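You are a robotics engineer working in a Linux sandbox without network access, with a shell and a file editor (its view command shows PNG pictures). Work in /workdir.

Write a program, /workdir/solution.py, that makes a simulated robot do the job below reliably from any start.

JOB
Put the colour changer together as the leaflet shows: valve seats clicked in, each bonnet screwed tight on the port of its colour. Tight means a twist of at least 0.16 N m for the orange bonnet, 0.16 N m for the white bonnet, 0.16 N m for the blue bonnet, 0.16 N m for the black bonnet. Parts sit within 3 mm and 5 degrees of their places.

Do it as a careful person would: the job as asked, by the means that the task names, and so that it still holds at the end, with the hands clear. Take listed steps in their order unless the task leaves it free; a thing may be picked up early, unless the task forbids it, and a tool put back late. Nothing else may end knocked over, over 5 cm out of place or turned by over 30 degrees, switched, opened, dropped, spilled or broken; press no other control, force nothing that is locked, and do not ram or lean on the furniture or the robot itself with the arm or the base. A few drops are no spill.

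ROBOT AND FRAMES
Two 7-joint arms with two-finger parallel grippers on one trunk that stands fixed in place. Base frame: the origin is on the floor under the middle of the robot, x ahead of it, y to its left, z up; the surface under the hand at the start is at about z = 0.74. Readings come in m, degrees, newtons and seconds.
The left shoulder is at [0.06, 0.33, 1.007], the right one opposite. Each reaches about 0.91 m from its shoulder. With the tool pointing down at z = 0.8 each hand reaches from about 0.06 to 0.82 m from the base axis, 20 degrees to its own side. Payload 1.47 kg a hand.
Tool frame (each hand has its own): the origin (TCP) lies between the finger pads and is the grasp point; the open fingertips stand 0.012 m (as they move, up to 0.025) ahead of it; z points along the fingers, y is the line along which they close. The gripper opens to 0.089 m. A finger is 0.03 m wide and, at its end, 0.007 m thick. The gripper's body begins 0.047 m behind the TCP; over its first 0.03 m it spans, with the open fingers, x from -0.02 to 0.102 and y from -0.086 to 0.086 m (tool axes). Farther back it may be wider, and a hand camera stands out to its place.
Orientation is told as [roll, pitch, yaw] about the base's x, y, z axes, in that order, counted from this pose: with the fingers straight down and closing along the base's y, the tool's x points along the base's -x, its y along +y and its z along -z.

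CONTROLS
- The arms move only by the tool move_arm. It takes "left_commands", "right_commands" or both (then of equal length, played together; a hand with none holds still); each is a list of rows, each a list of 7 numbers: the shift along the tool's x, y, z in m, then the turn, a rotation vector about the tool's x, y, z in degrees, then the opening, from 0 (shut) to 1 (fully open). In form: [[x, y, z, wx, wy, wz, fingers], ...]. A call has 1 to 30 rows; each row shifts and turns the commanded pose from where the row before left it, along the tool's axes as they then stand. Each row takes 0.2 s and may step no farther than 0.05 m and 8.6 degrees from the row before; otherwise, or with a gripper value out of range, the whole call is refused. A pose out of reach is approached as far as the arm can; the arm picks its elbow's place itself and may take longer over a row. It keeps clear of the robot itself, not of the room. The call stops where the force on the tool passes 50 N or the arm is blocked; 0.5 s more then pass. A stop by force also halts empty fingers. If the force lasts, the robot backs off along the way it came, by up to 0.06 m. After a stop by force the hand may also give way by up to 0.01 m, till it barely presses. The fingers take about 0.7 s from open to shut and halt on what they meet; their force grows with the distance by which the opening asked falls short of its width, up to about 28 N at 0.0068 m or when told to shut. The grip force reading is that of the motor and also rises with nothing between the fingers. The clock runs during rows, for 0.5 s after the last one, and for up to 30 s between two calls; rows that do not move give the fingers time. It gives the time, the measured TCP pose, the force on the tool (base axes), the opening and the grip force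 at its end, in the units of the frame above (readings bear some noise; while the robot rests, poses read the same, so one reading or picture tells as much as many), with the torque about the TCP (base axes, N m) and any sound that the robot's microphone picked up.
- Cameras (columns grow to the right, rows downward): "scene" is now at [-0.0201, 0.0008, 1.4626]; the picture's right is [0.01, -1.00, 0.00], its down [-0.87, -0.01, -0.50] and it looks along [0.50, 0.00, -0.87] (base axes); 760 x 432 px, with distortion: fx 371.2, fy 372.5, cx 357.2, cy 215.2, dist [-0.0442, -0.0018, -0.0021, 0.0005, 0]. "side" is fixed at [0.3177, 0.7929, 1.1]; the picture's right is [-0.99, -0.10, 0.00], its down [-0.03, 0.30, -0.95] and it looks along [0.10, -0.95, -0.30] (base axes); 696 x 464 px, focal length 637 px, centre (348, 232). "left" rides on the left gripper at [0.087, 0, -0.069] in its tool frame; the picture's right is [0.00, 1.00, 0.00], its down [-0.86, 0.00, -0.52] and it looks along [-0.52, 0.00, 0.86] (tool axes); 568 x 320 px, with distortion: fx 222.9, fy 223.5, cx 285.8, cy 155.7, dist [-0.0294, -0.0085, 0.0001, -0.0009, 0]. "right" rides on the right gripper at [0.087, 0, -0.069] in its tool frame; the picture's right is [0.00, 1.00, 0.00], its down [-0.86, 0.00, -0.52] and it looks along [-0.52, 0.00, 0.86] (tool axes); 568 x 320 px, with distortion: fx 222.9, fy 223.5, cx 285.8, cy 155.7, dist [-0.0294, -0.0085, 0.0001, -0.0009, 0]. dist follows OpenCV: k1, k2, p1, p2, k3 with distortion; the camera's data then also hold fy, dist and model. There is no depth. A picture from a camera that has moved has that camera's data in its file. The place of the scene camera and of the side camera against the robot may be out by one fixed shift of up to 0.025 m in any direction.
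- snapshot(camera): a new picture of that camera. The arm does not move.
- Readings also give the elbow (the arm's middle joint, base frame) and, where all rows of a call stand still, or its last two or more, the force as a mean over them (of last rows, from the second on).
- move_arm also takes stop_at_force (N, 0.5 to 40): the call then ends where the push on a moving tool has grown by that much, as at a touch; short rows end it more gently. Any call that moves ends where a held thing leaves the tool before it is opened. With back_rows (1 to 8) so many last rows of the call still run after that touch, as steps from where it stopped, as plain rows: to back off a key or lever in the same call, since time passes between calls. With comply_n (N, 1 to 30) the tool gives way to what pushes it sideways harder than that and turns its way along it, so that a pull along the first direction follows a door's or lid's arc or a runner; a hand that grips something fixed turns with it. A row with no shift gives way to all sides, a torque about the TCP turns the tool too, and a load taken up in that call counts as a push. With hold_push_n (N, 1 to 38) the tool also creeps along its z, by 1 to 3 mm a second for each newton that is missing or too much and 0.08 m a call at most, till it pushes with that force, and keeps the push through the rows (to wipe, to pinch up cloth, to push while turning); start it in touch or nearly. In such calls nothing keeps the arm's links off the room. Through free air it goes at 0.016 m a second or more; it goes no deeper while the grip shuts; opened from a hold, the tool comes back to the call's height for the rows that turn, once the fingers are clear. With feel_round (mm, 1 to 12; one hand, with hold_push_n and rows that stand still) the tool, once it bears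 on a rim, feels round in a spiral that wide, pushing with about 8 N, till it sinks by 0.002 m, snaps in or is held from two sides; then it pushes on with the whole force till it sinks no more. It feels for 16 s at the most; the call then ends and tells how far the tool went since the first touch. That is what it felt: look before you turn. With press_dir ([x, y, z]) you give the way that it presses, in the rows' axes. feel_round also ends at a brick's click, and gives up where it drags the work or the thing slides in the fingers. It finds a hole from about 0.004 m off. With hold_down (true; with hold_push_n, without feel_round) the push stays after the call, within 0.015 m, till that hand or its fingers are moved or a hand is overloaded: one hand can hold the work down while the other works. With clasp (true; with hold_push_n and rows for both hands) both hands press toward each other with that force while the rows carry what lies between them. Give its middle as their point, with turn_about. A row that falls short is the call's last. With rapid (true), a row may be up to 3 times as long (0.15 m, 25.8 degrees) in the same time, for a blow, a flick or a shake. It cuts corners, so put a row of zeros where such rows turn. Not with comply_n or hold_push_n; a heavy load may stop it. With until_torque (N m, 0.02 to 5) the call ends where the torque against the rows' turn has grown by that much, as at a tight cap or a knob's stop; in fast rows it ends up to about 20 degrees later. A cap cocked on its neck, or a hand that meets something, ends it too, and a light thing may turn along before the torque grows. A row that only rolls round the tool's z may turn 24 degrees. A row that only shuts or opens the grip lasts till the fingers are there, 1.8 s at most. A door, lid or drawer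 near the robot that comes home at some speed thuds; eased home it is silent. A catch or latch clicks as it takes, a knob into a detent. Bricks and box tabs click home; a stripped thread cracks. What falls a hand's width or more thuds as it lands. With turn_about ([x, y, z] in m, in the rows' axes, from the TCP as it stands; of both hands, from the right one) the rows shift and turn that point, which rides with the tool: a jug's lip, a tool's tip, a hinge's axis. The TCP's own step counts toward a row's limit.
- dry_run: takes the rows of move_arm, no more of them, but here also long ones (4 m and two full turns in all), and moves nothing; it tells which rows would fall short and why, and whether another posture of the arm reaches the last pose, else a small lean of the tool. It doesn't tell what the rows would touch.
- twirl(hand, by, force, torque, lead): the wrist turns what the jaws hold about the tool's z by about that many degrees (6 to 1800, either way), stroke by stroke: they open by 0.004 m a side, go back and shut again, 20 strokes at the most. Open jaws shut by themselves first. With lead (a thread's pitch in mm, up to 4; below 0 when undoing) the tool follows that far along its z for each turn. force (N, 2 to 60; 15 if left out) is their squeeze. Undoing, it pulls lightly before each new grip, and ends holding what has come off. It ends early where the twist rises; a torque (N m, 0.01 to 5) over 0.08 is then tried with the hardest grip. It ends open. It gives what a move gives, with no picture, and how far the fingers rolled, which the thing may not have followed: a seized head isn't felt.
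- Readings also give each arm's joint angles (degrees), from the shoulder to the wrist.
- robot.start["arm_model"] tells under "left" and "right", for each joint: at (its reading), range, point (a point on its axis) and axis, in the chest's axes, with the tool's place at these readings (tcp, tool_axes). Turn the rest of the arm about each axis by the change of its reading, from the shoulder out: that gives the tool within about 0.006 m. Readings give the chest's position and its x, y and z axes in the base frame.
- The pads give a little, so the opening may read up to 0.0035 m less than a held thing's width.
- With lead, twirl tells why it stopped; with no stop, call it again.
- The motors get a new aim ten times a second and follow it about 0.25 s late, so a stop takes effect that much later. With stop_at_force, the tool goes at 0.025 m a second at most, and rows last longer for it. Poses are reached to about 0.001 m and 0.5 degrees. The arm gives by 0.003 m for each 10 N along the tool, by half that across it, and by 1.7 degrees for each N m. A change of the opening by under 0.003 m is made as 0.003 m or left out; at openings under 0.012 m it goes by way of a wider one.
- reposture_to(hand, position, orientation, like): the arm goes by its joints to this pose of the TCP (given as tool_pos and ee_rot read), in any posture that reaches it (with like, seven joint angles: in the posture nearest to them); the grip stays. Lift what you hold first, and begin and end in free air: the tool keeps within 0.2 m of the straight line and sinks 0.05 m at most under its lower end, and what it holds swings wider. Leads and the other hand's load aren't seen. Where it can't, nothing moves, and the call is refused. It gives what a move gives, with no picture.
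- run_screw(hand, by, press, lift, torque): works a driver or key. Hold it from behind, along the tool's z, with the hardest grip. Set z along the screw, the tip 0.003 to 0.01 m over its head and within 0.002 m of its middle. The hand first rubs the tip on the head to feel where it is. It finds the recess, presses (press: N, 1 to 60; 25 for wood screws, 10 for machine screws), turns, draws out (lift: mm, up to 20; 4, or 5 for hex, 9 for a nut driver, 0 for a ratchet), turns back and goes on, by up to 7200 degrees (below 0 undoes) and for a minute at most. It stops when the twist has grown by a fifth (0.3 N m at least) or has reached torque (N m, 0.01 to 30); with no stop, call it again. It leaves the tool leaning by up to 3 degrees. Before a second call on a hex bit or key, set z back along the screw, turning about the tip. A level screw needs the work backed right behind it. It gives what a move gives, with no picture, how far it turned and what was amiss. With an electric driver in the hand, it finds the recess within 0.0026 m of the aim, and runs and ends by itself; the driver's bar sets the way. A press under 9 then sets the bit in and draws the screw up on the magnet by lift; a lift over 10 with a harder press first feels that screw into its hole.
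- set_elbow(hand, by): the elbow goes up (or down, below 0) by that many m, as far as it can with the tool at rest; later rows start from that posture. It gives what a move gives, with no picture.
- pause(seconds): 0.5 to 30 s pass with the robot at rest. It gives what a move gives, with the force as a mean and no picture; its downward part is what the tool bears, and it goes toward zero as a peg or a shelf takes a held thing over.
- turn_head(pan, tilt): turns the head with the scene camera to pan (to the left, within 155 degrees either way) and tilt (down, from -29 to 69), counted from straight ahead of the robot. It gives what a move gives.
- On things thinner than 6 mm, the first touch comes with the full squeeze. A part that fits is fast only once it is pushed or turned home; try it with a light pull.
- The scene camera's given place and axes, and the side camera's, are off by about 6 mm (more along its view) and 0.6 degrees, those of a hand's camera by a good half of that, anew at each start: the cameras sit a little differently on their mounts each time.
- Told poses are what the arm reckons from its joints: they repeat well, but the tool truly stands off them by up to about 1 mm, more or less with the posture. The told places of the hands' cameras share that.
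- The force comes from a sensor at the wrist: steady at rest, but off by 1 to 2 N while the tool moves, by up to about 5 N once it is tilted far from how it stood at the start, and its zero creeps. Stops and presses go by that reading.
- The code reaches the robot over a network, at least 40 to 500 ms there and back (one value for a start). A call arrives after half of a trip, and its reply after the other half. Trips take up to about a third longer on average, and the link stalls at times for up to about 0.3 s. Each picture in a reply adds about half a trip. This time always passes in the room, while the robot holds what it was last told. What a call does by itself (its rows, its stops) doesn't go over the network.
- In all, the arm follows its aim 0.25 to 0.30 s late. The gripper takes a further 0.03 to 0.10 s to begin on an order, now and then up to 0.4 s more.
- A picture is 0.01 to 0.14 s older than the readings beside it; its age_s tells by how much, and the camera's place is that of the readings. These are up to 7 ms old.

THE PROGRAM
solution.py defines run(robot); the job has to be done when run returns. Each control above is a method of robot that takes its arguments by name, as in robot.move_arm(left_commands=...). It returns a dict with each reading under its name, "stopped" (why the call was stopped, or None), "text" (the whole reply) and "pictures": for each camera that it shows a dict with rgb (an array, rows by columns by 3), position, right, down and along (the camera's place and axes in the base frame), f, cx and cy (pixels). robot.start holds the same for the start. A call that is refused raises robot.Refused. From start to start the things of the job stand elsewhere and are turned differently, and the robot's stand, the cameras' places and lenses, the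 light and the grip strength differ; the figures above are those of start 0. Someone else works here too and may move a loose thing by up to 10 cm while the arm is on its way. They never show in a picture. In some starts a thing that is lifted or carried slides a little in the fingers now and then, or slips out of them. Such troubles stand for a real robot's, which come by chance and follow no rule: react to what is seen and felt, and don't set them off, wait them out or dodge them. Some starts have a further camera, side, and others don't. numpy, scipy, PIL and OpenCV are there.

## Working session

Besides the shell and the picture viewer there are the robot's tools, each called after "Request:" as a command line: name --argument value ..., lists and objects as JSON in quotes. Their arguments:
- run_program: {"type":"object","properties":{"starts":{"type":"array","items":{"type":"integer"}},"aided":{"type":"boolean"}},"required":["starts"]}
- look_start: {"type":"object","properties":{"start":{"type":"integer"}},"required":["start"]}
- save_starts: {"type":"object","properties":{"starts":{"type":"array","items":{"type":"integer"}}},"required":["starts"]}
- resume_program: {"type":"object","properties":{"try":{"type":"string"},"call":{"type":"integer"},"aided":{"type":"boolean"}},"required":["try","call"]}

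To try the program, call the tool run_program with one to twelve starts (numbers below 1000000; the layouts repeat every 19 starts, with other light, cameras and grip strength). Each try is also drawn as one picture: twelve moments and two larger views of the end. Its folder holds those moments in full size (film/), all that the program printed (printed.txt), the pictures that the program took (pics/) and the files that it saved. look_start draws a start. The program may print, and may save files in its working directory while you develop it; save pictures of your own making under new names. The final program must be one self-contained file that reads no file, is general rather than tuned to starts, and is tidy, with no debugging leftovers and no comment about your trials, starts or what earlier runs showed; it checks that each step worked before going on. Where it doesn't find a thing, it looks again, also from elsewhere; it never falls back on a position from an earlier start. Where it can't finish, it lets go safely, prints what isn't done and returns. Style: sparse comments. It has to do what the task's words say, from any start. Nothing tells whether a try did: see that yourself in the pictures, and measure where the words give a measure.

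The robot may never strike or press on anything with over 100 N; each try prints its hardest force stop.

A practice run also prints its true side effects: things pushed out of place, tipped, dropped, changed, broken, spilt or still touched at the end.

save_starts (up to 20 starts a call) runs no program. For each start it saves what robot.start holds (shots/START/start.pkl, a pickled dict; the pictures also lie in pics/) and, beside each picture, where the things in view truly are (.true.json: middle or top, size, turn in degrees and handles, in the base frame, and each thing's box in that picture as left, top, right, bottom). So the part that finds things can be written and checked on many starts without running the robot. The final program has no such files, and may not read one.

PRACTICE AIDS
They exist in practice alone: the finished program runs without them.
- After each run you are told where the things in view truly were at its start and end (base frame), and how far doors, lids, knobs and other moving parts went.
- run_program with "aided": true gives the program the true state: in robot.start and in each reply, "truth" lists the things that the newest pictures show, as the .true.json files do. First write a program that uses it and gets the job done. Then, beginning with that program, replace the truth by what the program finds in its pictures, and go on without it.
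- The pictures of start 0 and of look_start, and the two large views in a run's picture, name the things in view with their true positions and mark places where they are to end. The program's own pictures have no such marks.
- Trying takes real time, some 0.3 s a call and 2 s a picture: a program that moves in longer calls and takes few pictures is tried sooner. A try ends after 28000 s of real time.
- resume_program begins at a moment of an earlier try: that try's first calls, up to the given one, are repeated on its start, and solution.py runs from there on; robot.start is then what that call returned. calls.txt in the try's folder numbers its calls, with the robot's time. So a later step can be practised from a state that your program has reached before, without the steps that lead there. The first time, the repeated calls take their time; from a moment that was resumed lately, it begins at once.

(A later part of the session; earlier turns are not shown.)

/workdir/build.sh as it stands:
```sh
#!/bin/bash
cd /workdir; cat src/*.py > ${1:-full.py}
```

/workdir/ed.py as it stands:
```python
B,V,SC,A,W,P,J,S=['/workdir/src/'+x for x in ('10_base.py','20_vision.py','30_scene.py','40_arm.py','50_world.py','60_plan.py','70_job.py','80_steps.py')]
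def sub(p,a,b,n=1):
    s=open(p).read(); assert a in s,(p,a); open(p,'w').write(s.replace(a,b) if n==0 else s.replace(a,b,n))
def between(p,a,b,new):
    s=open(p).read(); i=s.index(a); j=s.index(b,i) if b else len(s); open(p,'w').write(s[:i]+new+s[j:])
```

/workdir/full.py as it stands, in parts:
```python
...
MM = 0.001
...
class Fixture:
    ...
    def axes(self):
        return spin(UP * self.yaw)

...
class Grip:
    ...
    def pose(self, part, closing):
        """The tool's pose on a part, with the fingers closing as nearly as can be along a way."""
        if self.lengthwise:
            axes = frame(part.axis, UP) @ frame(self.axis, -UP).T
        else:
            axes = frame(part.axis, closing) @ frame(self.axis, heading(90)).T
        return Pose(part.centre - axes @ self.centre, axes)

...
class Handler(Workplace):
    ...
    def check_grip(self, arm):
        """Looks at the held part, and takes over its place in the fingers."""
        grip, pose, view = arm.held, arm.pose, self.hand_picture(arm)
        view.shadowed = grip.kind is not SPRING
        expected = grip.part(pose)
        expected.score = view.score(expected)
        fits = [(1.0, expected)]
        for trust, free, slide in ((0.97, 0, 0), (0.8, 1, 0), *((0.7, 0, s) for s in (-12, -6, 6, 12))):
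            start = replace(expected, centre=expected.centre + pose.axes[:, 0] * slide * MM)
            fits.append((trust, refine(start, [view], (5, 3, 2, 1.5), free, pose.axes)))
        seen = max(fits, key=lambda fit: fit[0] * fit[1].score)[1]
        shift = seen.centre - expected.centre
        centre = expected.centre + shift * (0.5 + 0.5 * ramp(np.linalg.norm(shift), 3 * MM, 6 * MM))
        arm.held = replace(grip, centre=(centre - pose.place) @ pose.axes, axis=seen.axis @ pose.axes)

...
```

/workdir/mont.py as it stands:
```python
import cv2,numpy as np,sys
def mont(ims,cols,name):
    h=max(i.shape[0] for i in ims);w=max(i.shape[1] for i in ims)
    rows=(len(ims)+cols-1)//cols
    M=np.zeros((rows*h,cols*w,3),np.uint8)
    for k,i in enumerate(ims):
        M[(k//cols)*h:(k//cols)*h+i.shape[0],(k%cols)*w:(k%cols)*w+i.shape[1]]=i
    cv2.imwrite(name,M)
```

```bash
cd /workdir; for d in runs/022_start* runs/019_start*; do echo -n "$d: "; awk '/feel_top [lr] stop/{arm=$3} $2=="feel_top"&&$3!~/^[lr]$/{h=$3} /fit DONE/{printf "%s%s:%.1f ", arm, substr($5,1,3), h*1000}' $d/log.txt; echo; done; grep -E "enter [0-9-]|DONE" runs/022_start28/log.txt | awk '{printf "%s ", ($2=="enter")?$3:$5}'
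```

```text
runs/022_start20: lsea:0.2 lsea:0.2 lsea:0.4 lnee:0.1 lnee:-0.0 lnee:-0.1 lspr:0.5 lspr:0.5 lspr:0.6 lstr:-0.3 lbon:0.2 lbon:0.4 lbon:0.5 lbon:0.4 
runs/022_start22: lsea:0.8 lsea:1.0 lsea:0.9 lnee:0.7 rnee:-0.1 rnee:0.3 rspr:0.5 rspr:0.4 rspr:0.4 rstr:-0.1 lbon:1.2 lbon:1.2 rbon:0.3 rbon:0.3 
runs/022_start23: 
runs/022_start26: lsea:0.1 lsea:0.3 lsea:0.4 lnee:0.1 lnee:0.3 lnee:0.2 lspr:0.9 lspr:1.0 lspr:0.8 lstr:-0.1 lbon:0.5 lbon:0.7 lbon:0.6 lbon:0.7 
runs/022_start28: lsea:-0.5 lsea:-0.4 lsea:-0.6 lnee:-0.6 lnee:-0.4 rnee:1.4 rspr:2.3 rspr:2.1 rspr:2.1 rstr:1.2 lbon:-0.1 lbon:0.0 rbon:1.9 
runs/022_start29: lsea:-0.2 lsea:0.0 lsea:0.0 lnee:-0.2 lnee:-0.2 lnee:0.1 lspr:0.3 lspr:0.6 lspr:0.4 lstr:-0.3 lbon:0.4 lbon:0.1 lbon:0.3 lbon:0.4 
runs/022_start30: rsea:0.2 rsea:0.3 rsea:0.2 rnee:0.2 rnee:0.2 rnee:0.2 rspr:0.7 rspr:0.7 rspr:0.7 rstr:0.0 rbon:0.5 rbon:0.5 lbon:0.5 lbon:0.4 
runs/022_start31: lsea:0.0 lsea:0.2 lsea:0.0 lnee:-0.0 lnee:0.1 lnee:-0.0 lspr:0.7 lspr:0.8 lspr:0.7 lstr:-0.3 lbon:0.4 lbon:0.2 lbon:0.2 rbon:0.2 
runs/022_start32: rsea:0.6 rsea:0.7 rsea:0.5 rnee:0.6 rnee:0.6 rnee:0.4 rspr:1.3 rspr:1.3 rspr:1.0 rstr:0.2 rbon:1.1 rbon:1.2 rbon:0.9 rbon:0.9 
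runs/022_start33: rsea:0.6 rsea:0.8 rsea:0.6 rnee:0.7 rnee:0.7 rnee:0.7 rspr:1.2 rspr:1.5 rspr:1.4 rstr:0.6 rbon:1.2 rbon:1.2 rbon:1.0 rbon:1.1 
runs/019_start0: rsea:0.5 rsea:0.4 rsea:0.3 rnee:0.3 rnee:0.3 rnee:0.3 rspr:0.3 rspr:0.3 rspr:0.3 rstr:0.3 lbon:0.2 lbon:0.3 lbon:0.3 lbon:0.1 
runs/019_start2: lsea:0.2 lsea:0.0 rsea:-0.5 rnee:-0.5 rnee:-0.5 rnee:-0.5 rspr:-0.5 rspr:-0.5 rspr:-0.5 rstr:-0.5 rbon:-0.3 lbon:0.4 lbon:0.5 lbon:0.4 
runs/019_start5: lsea:0.1 lsea:0.3 lsea:0.1 lnee:0.1 lnee:0.1 lnee:0.1 lspr:0.1 lspr:0.1 lspr:0.1 lstr:0.1 lbon:0.5 lbon:0.3 lbon:0.5 lbon:0.4 
0.0008 seat 0.0009 seat 0.0016 seat -0.0000 needle 0.0001 needle 0.0005 needle 0.0019 spring 0.0025 spring 0.0021 spring -0.0010 strainer 0.0047 bonnet 0.0042 bonnet 0.0034 bonnet 
```

```bash
cd /workdir; awk '/DONE blue bonnet/{f=1} f' runs/022_start28/log.txt | grep -vE "PIC|fell_in" | cut -c1-330 | head -40
```

```text
3342 fit DONE blue bonnet blue
3347 ELBOW 28.2 16.7 [-0.3 -0.4 -0.4] 1.5 
3357 examine <black bonnet [311.9 317.4 757. ] t90 s0.52 err [-0.1  0.4 -0. ] tilt 90/90>
3357 prepare <move right sl-55 L0 op46 port0 short0 c1.0 roll 109>73 put[374.2 270.4 805.2] <black bonnet [311.9 317.4 757. ] t90 s0.72 err [-0.1  0.4 -0. ] tilt 90/90>>
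3357 DRY right hand would fall short: row 6 (row 6: the arm would meet the other arm; short by 0.014 m and 7.0 degrees; no clear posture reaches the last pose from here; it does with the tool turned by [0.0, 1
3360 REPOSTURE right
3372 ELBOW 29.1 29.1 [-0.5  0.2  0.2] 1.8 
3377 examine <black bonnet [311.8 317.4 757.2] t90 s0.52 err [-0.2  0.4  0.2] tilt 90/90>
3377 prepare <move right sl-55 L0 op46 port0 short0 c1.4 roll 109>73 put[374.2 270.4 805.2] <black bonnet [311.8 317.4 757.2] t90 s0.72 err [-0.2  0.4  0.2] tilt 90/90>>
3377 ELBOW 43.2 11.7 [0.1 0.5 0.2] 3.2 
3381 DRY right hand would fall short: row 23, 24, 25, 26 (row 23: the arm would meet the other arm; short by 0.001 m and 7.0 degrees; no clear posture reaches the last pose from here; it does with the tool tur
3383 REPOSTURE right
3398 ELBOW 28.2 20.3 [-0.1  0.3  0.4] 1.5 
3403 examine <black bonnet [311.8 317.5 757.3] t90 s0.52 err [-0.2  0.5  0.3] tilt 90/90>
3403 prepare <move right sl-45 L0 op46 port0 short0 c1.1 roll 110>73 put[373.7 270.9 786.8] <black bonnet [311.8 317.5 757.3] t90 s0.72 err [-0.2  0.5  0.3] tilt 90/90>>
3403 ELBOW 36.0 13.1 [-0.5  0.3  0.3] 2.8 
3406 DRY right hand would fall short: row 20, 21, 22, 23, 24, 25, 26 (row 20: the arm would meet the other arm; short by 0.001 m and 4.0 degrees; no clear posture reaches the last pose from here; it does with 
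3406 DRY right hand would fall short: row 20, 21, 22, 23, 24, 25, 26 (row 20: the arm would meet the other arm; short by 0.001 m and 4.0 degrees; no clear posture reaches the last pose from here; it does with 
3419 examine <black bonnet [312.  317.5 757.1] t90 s0.54 err [0.  0.5 0.1] tilt 90/90>
3419 prepare <move right sl-45 L0 op46 port0 short0 c0.8 roll 110>73 put[373.7 270.9 786.8] <black bonnet [312.  317.5 757.1] t90 s0.72 err [0.  0.5 0.1] tilt 90/90>>
3419 ELBOW -20.7 -9.9 [-0.3  0.1  0.1] 2.6 
3421 DRY right hand would fall short: row 6, 7 (row 6: the arm would meet the other arm; short by 0.005 m and 4.0 degrees; no clear posture reaches the last pose from here; it does with the tool turned by [0.0
3421 DRY right hand would fall short: row 6, 7 (row 6: the arm would meet the other arm; short by 0.005 m and 4.0 degrees; no clear posture reaches the last pose from here; it does with the tool turned by [0.0
3434 examine <black bonnet [311.8 317.5 757.3] t90 s0.53 err [-0.2  0.5  0.3] tilt 90/90>
3434 prepare <move right sl-55 L0 op46 port0 short0 c1.4 roll 109>73 put[374.2 270.4 805.2] <black bonnet [311.8 317.5 757.3] t90 s0.72 err [-0.2  0.5  0.3] tilt 90/90>>
3434 ELBOW 26.6 15.8 [ 0.1 -0.1  0.5] 2.7 
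3437 DRY right hand would fall short: row 23, 24, 25, 26 (row 23: the arm would meet the other arm; short by 0.001 m and 7.0 degrees; no clear posture reaches the last pose from here; it does with the tool tur
3439 REPOSTURE right
3455 ELBOW 28.4 20.8 [0.1 0.1 0.2] 1.5 
3460 examine <black bonnet [311.9 317.3 757.2] t90 s0.53 err [-0.1  0.3  0.2] tilt 90/90>
3460 prepare <move right sl-45 L0 op46 port0 short0 c1.1 roll 110>73 put[373.7 270.9 786.8] <black bonnet [311.9 317.3 757.2] t90 s0.72 err [-0.1  0.3  0.2] tilt 90/90>>
3460 ELBOW 36.5 12.2 [-0.5  0.4 -0.4] 2.8 
3463 DRY right hand would fall short: row 20, 21, 22, 23, 24, 25, 26 (row 20: the arm would meet the other arm; short by 0.001 m and 4.0 degrees; no clear posture reaches the last pose from here; it does with 
3463 DRY right hand would fall short: row 20, 21, 22, 23, 24, 25, 26 (row 20: the arm would meet the other arm; short by 0.001 m and 4.0 degrees; no clear posture reaches the last pose from here; it does with 
3476 examine <black bonnet [311.8 317.6 757.2] t90 s0.52 err [-0.2  0.6  0.2] tilt 90/90>
3476 prepare <move right sl-55 L0 op46 port0 short0 c1.0 roll 109>73 put[374.2 270.4 805.2] <black bonnet [311.8 317.6 757.2] t90 s0.72 err [-0.2  0.6  0.2] tilt 90/90>>
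3476 ELBOW -21.0 -8.8 [0.3 0.  0. ] 2.6 
3478 DRY right hand would fall short: row 6 (row 6: the arm would meet the other arm; short by 0.013 m and 7.0 degrees; no clear posture reaches the last pose from here; it does with the tool turned by [0.0, 1
3480 REPOSTURE right
3491 ELBOW 28.9 21.1 [-0.1  0.2  0.9] 1.6 
```

```bash
cd /workdir; cat src/30_scene.py; grep -n "def refine" -A32 src/20_vision.py
```

```text
# ---------------------------------------------------------------- the fixed things

@dataclass
class Fixture:
    """Something that stands level: its middle and its turn in radians."""
    centre: np.ndarray
    yaw: float
    score: float = 0.0

    @property
    def axes(self):
        return spin(UP * self.yaw)

    def local(self, points):
        return (points - self.centre) @ self.axes

    def world(self, points):
        return np.asarray(points) @ self.axes.T + self.centre

    def nudged(self, x):
        return Fixture(self.centre + x[:3], self.yaw + x[3], self.score)

    def port(self, name):
        return self.world([0, PORTS[name], 0])


def box_corners(low, high):
    return np.array(list(itertools.product(*zip(low, high))), float)


def ring_outline(view, manifold):
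    """The coloured rings round the ports, in the manifold's frame, less what the necks hide."""
    eye = manifold.local(view.place)
    rings = []
    for name, offset in PORTS.items():
        out, middle = circle(40), np.array([0, offset, 0])
        points = middle + 23 * MM * out
        lifted = points + (eye - points) * (NECK_TOP - BLOCK_TOP) / eye[2]
        ring = Outline(points, out, np.full(40, PAINT[name]), np.full(40, ANY))
        rings.append(ring.only(np.linalg.norm((lifted - middle)[:, :2], axis=1) > 16 * MM))
    return joined(rings)


def stand_outline(view=None, stand=None):
    corners = np.array([[-45, -75, 0], [45, -75, 0], [45, 75, 0], [-45, 75, 0]]) * MM
    return joined([straight_edge(corners[i], corners[(i + 1) % 4], 24 if i % 2 else 14, WHITE) for i in range(4)])


def leaflet_outline(view=None, leaflet=None):
    """Its foot and the start of its sides; x points away from its face."""
    foot = straight_edge(np.array([0, 0.21, 0]), np.array([0, -0.21, 0]), 60, WHITE)
    rise = np.linspace(0.01, 0.1, 12)[:, None] * [np.sin(LEAFLET_LEAN), 0, np.cos(LEAFLET_LEAN)]
    sides = [Outline(rise + [0, 0.21 * s, 0], np.tile([0, s, 1e-6], (12, 1)), np.full(12, WHITE), np.full(12, ANY))
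             for s in (-1, 1)]
    return joined([foot] + sides)


def scan(view, outline_of, guess, span, turns, gap):
    """The best place for a fixture within span of a guess, over some turns in degrees."""
    middle = view.pixels(guess.centre)
    count = int(span / view.pixel_size(guess.centre) / gap) + 1
    shifts = np.array(list(itertools.product(np.arange(-count, count + 1) * gap, repeat=2)))
    best = Fixture(guess.centre, guess.yaw, -1)
    for turn in turns:
        yaw = guess.yaw + np.radians(turn)
        fit = view.match(outline_of(view, guess).moved(spin(UP * yaw), guess.centre), gap, shifts)
        if fit.max() > best.score:
            best = Fixture(view.on_level(middle + shifts[fit.argmax()], guess.centre[2]), yaw, fit.max())
    return best


def fixture_edges(view, outline_of, fixture, reach):
    outline = outline_of(view, fixture)
    return (outline.points, *view.edges(outline.moved(fixture.axes, fixture.centre), reach))


def settle(view, outline_of, fixture, reaches=(4, 2, 1.5), spread=(0.01, 0.01, 0.3 * MM, 0.05)):
    """Fits a fixture to the edges in a picture."""
    x = np.zeros(4)
    for reach in reaches:
        points, uv, normal, weight = fixture_edges(view, outline_of, fixture.nudged(x), reach)
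        x = solve(lambda y: (((view.pixels(fixture.nudged(y).world(points)) - uv) * normal).sum(1), weight),
                  spread, x, 3)
    fitted = fixture.nudged(x)
    fitted.score = view.match(outline_of(view, fitted).moved(fitted.axes, fitted.centre))[0]
    return fitted


def top_view(view, colour, z, step):
    """A colour gate mapped onto a level plane over the bench, with the cells' places."""
    x, y = np.meshgrid(np.arange(0.12, 0.9, step), np.arange(-0.5, 0.55, step), indexing="ij")
    cells = np.stack([x, y, 0 * x + z], -1)
    uv = view.pixels(cells)
    return lookup(view.gate(colour, 1.3), uv) * lookup(view.clear, uv), cells


def find_manifold(view):
    step = 2 * MM
    r = np.hypot(*np.mgrid[-13:14, -13:14]) * step
    ring, core = ((r > 15 * MM) & (r < 23 * MM)).astype(np.float32), (r < 9 * MM).astype(np.float32)
    rings = {}
    for name, hollow, weight in (("orange", 0.7, 1), ("white", 0.3, 0.4), ("blue", 0.7, 1), ("black", 0, 0.4)):
        plane, cells = top_view(view, PAINT[name], BLOCK_TOP, step)
        rings[name] = weight * cv2.filter2D(plane, -1, ring / ring.sum() - hollow * core / core.sum())
    best = Fixture(np.zeros(3), 0, -1)
    for yaw in np.radians(np.arange(-60, 60, 1.5)):
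        total = sum(cv2.warpAffine(rings[name], np.array([[1, 0, -offset * np.cos(yaw) / step],
                                                          [0, 1, offset * np.sin(yaw) / step]]), plane.shape[::-1])
                    for name, offset in PORTS.items())
        if total.max() > best.score:
            best = Fixture(cells[np.unravel_index(total.argmax(), total.shape)], yaw, total.max())
    return settle(view, ring_outline, best, (2, 1.5)) if best.score > 1 else None


def calibrate(views, manifolds, known=np.zeros(6)):
    """A hand camera's mounting error and the manifold's place, from sights of its rings."""
    spread = [3 * MM] * 3 + [0.008] * 3 + [0.03, 0.03, 0.5 * MM, 0.05]
    guess = Fixture(np.mean([m.centre for m in manifolds], 0) * [1, 1, 0] + UP * BLOCK_TOP,
                    np.mean([m.yaw for m in manifolds]))
    x = np.r_[known, np.zeros(4)]
    for reach in (2, 2, 1.5):
        sights = [fixture_edges(v, ring_outline, m, reach) for v, m in zip(views, manifolds)]

        def residuals(y):
            r = []
            for view, (points, uv, normal, _) in zip(views, sights):
                view.mount(y[:6])
                r.append(((view.pixels(guess.nudged(y[6:]).world(points)) - uv) * normal).sum(1))
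            return np.concatenate(r), 0.3 * np.concatenate([s[3] for s in sights])

        x = solve(residuals, spread, x, 8)
        r, weight = residuals(x)
        manifolds = [settle(v, ring_outline, guess.nudged(x[6:]), (2,)) for v in views]
    return x[:6], guess.nudged(x[6:]), np.median(np.abs(r[weight > 0.1]))
286:def refine(part, views, reaches=(4, 2, 1.5), free=0.0, grip_axes=None):
287-    """Fits a part to the edges. Unless free, it keeps its rest on the bench or its slant between the pads."""
288-    if grip_axes is None:
289-        ways, axes = np.eye(3), frame(part.axis, UP)
290-        slope = 0.01 + 0.3 * free
291-        spread = [0.01, 0.01, (0.7 + 10 * free) * MM, slope if abs(part.axis[2]) > 0.95 else 0.3, slope]
292-    else:
293-        ways, axes = grip_axes, frame(part.axis, grip_axes[:, 1])
294-        spread = [2 * MM, 0.7 * MM, 2 * MM, 0.003 + 0.1 * free, 0.003]
295-
296-    def posed(x):
297-        return Part(part.kind, part.centre + ways @ x[:3], spin(axes[:, :2] @ x[3:]) @ part.axis, 0.0, part.sunk_to)
298-
299-    x = np.zeros(5)
300-    for reach in reaches:
301-        now = posed(x)
302-        back = spin(axes[:, :2] @ x[3:])
303-        sights = []
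304-        for view in views:
305-            outline = view.outline_of(now)
306-            sights.append((view, (outline.points - now.centre) @ back, *view.suited_to(part.kind).edges(outline, reach)))
307-
308-        def residuals(y):
309-            turned = spin(axes[:, :2] @ y[3:])
310-            r = [((v.pixels(p @ turned.T + part.centre + ways @ y[:3]) - uv) * n).sum(1)
311-                 for v, p, uv, n, _ in sights]
312-            return np.concatenate(r), np.concatenate([s[4] for s in sights])
313-
314-        x = solve(residuals, spread, x, 3)
315-    fitted = posed(x)
316-    fitted.score = float(np.mean([view.score(fitted) for view in views]))
317-    return fitted
318-
```

```bash
cd /workdir; cat t10.py; cat dev.py | tail -30; grep -h "check_grip" runs/02[12]_start*/log.txt | grep -v PIC | sed 's/\[ */[/g' | awk -F'err \\[' '{split($2,a,"]"); n=split(a[1],e," "); if (e[1]^2+e[2]^2+e[3]^2>14) print}' | cut -c1-140
```

```text
from t9 import *
ims=[]; E={}
class FA: pass
for r in sys.argv[1:]:
  for i,d in enumerate(rdata(r)):
    if d['tag'].endswith('check_grip'):
        v=dview(d); n,c,a=d['held']; pose=Pose(d['p'],d['R']); arm=FA(); arm.pose=pose; arm.held=Grip(BY[n],c,a,0,0)
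        h=FA(); h.hand_picture=lambda arm:v; e=arm.held.part(pose); Handler.check_grip(h,arm); q=arm.held.part(pose)
        t=min([t for t in d['truth'] if t['name']==n],key=lambda t:np.linalg.norm(t['centre']-e.centre),default=None)
        if not t: continue
        e0,e1=[((x.centre-t['centre'])@pose.axes*1000).round(1) for x in (e,q)]; E.setdefault(n.split()[-1],[]).append([np.linalg.norm(e0),np.linalg.norm(e1)])
        tl=min(abs(q.tilt-t['tilt']),abs(180-q.tilt-t['tilt']))
        if max(np.linalg.norm(e0),np.linalg.norm(e1))>2.2 or tl>5:
            q.score=v.score(q); e.score=v.score(e); print(r,i,n,'exp',e0,round(e.tilt),round(e.score,2),'fit',e1,round(q.tilt),round(q.score,2),'true tilt',t['tilt']); ims+=[ev(v,e,150),ev(v,q,150)]
for k,v in E.items(): print(k,len(v),np.percentile(v,[50,90],axis=0).round(1).tolist())
if ims: mont(ims[:48],8,'v/a.png')
    TT=[t for t in T if t['name'] in BY]; used=set()
    for t in TT:
        c=np.array(t['centre']); k=BY[t['name']]
        m=[p for p in found if p.kind is k and np.linalg.norm(p.centre-c)<tol]
        if m:
            p=m[0]; used.add(id(p)); tl=min(p.tilt,180-p.tilt)-min(t['tilt'],180-t['tilt']) if k is SPRING or 'bonn' in k.name else p.tilt-t['tilt']
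            if abs(tl)<25: stat.setdefault(k.name.split()[-1]+' ok',[]).append(p.score); continue
            why='pose'
        else:
            pts=part_points(Part(k,c,UP),.008)
            if np.linalg.norm(c-v.place)>far or lookup(v.clear,v.pixels(pts)).min()<.5: continue
            why='miss'
        stat.setdefault(k.name.split()[-1]+' '+why,[]).append(0)
        near=[p for p in found if np.linalg.norm(p.centre-c)<.03]
        ims.append(crop(v,c,[v.outline_of(p) for p in near],.04,150,f'{tag} {why} {k.name.split()[-1][:3]}{t["tilt"]}'))
    for p in found:
        if id(p) not in used and np.linalg.norm(p.centre-v.place)<far and not any(t['name']==p.kind.name and np.linalg.norm(p.centre-t['centre'])<.03 for t in TT):
            stat.setdefault(p.kind.name.split()[-1]+' false',[]).append(p.score)
            ims.append(crop(v,p.centre,[v.outline_of(p)],.04,150,f'{tag} F {p.kind.name.split()[-1][:3]}{p.score:.2f}'))
def report(stat):
    for k in sorted(stat): print(k,len(stat[k]),np.percentile(stat[k],[0,10,50,90]).round(2) if max(stat[k]) else '')
def rdata(r):
    D=pickle.load(open(glob.glob(f'/workdir/runs/{r}*/data.pkl')[0],'rb'))
    return D
def dview(d):
    d=dict(d); d['pic']=dict(d['pic'],rgb=cv2.imdecode(d['pic']['rgb'],1)); return hview(d)
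def dworld(d):
    w=pickle.loads(d['world']); W=World(); f=lambda x: x and Fixture(*x)
    W.manifold,W.leaflet,W.stand,W.bench_edge=f(w['manifold']),f(w['leaflet']),f(w['stand']),w['edge']
    W.loose=[Part(BY[n],c,a,0,s) for n,c,a,s in w['loose']]; W.fitted={k:[BY[n] for n in v] for k,v in w['fitted'].items()}; return W
1118 check_grip <valve spring [563.6  88.7 798.9] t0 s0.00 err [-4.4 -16.3  -1.1] tilt 0/1>
550 check_grip <piston needle [462.8  28.9 814.5] t0 s0.00 err [1.8   2.9 -12.5] tilt 0/160>
550 check_grip <orange bonnet [564.6 155.1 823.9] t0 s0.00 err [-0.4  2.1  3.9] tilt 0/0>
574 check_grip <orange bonnet [629.6 149.6 856. ] t1 s0.00 err [-1.4  1.6  5. ] tilt 1/2>
591 check_grip <orange bonnet [641.6 153.1 873.3] t2 s0.00 err [-1.4  6.1 13.3] tilt 2/5>
```

```bash
cd /workdir; cat > /tmp/e1.py <<'EOF'
import sys; sys.path.insert(0,'/workdir')
from ed import *
sub(S,'''        for trust, free, slide in ((0.97, 0, 0), (0.8, 1, 0), *((0.7, 0, s) for s in (-12, -6, 6, 12))):
            start = replace(expected, centre=expected.centre + pose.axes[:, 0] * slide * MM)
''','''        slides = [(x, 0, 0) for x in (-12, -6, 6, 12)] + [(0, 0, z) for z in (6, 12)]
        for trust, free, slide in ((0.97, 0, (0, 0, 0)), (0.8, 1, (0, 0, 0)), *((0.75, 0, s) for s in slides)):
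            start = replace(expected, centre=expected.centre + pose.axes @ slide * MM)
''')
EOF
python3 /tmp/e1.py; ./build.sh; python3 t10.py 022_start26 022_start28 022_start31 022_start33 022_start20 022_start32
```

```text
022_start26 31 valve spring exp [3.3 1.  0.4] 0 0.13 fit [2.6 0.8 0.1] 4 0.24 true tilt 1
022_start26 33 valve spring exp [2.1 1.  1.1] 0 0.13 fit [1.1 0.7 1.1] 0 0.23 true tilt 1
022_start26 40 valve spring exp [ 1.1 -1.   2.1] 0 0.12 fit [ 0.2 -1.2  1.5] 0 0.29 true tilt 1
022_start26 48 orange bonnet exp [ 1.3  0.7 -4.1] 0 0.23 fit [ 2.   0.7 -3.9] 0 0.24 true tilt 0
022_start26 49 orange bonnet exp [ 1.3 -1.1 -5.6] 1 0.15 fit [ 0.7 -0.4  0.5] 1 0.29 true tilt 2
022_start26 50 orange bonnet exp [  5.    2.3 -13.8] 2 0.19 fit [ 4.1  1.4 -0.4] 2 0.29 true tilt 5
022_start26 56 orange bonnet exp [1.5 0.7 2. ] 0 0.32 fit [1.2 0.5 1.7] 0 0.33 true tilt 0
022_start26 65 white bonnet exp [-2.8 -0.  -0. ] 0 0.12 fit [-1.  -0.3  0.6] 0 0.2 true tilt 2
022_start28 46 valve spring exp [ 3.  -0.3 -0.4] 0 0.17 fit [ 2.3 -0.2 -0.3] 9 0.26 true tilt 0
022_start28 48 valve spring exp [ 4.3  0.  -0.4] 0 0.18 fit [ 3.7  0.1 -0.2] 11 0.28 true tilt 0
022_start28 50 valve spring exp [3.4 0.2 0.2] 0 0.21 fit [2.8 0.5 0.6] 10 0.33 true tilt 1
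022_start28 73 blue bonnet exp [0.8 1.5 1.4] 0 0.32 fit [0.2 1.5 1.6] 0 0.33 true tilt 1
022_start31 29 valve spring exp [1.7 0.2 0.7] 0 0.13 fit [-1.4  0.2  2.4] 0 0.25 true tilt 0
022_start31 30 valve spring exp [-1.2 -0.2  1.6] 0 0.32 fit [-1.7 -0.1  2.1] 0 0.33 true tilt 0
022_start33 23 piston needle exp [-1.7 -1.  -0.3] 0 0.31 fit [-2.6 -0.6  0.3] 0 0.31 true tilt 1
022_start33 32 valve spring exp [3.2 1.1 1.1] 0 0.13 fit [2.6 1.9 0.7] 0 0.19 true tilt 1
022_start33 34 valve spring exp [ 3.8 -0.2  1. ] 0 0.1 fit [ 2.4 -0.   0.5] 9 0.14 true tilt 0
022_start33 36 valve spring exp [ 1.7  0.3 -0.1] 0 0.15 fit [1.  0.2 0.2] 12 0.26 true tilt 1
022_start33 61 white bonnet exp [-0.7 -0.7 -1.7] 91 0.14 fit [ 0.2 -0.4 -2.2] 83 0.25 true tilt 90
022_start33 74 white bonnet exp [-1.8 -0.4 -2.1] 91 0.19 fit [-1.8 -0.4 -1.1] 91 0.26 true tilt 90
022_start20 24 valve spring exp [-1.3  0.3  0.9] 0 0.32 fit [-2.1  0.3  1.5] 0 0.35 true tilt 0
022_start20 26 valve spring exp [-2.   1.3 -0.6] 0 0.23 fit [-2.6  1.2  0.8] 0 0.36 true tilt 1
022_start32 12 valve seat exp [2.3 0.5 0.6] 0 0.26 fit [1.5 0.6 0.3] 0 0.27 true tilt 0
022_start32 20 valve spring exp [ 2.1 -0.4  0.5] 0 0.18 fit [ 1.5 -0.5  0.5] 6 0.26 true tilt 1
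022_start32 50 black bonnet exp [0.5 1.3 1.8] 0 0.29 fit [-0.1  1.1  1.8] 0 0.33 true tilt 0
seat 18 [[1.0, 1.1], [1.8, 1.6]]
needle 18 [[1.0, 0.9], [1.9, 1.8]]
spring 19 [[2.2, 2.3], [3.6, 3.0]]
strainer 6 [[0.9, 0.9], [1.5, 1.5]]
bonnet 53 [[1.2, 1.2], [2.5, 2.1]]
```

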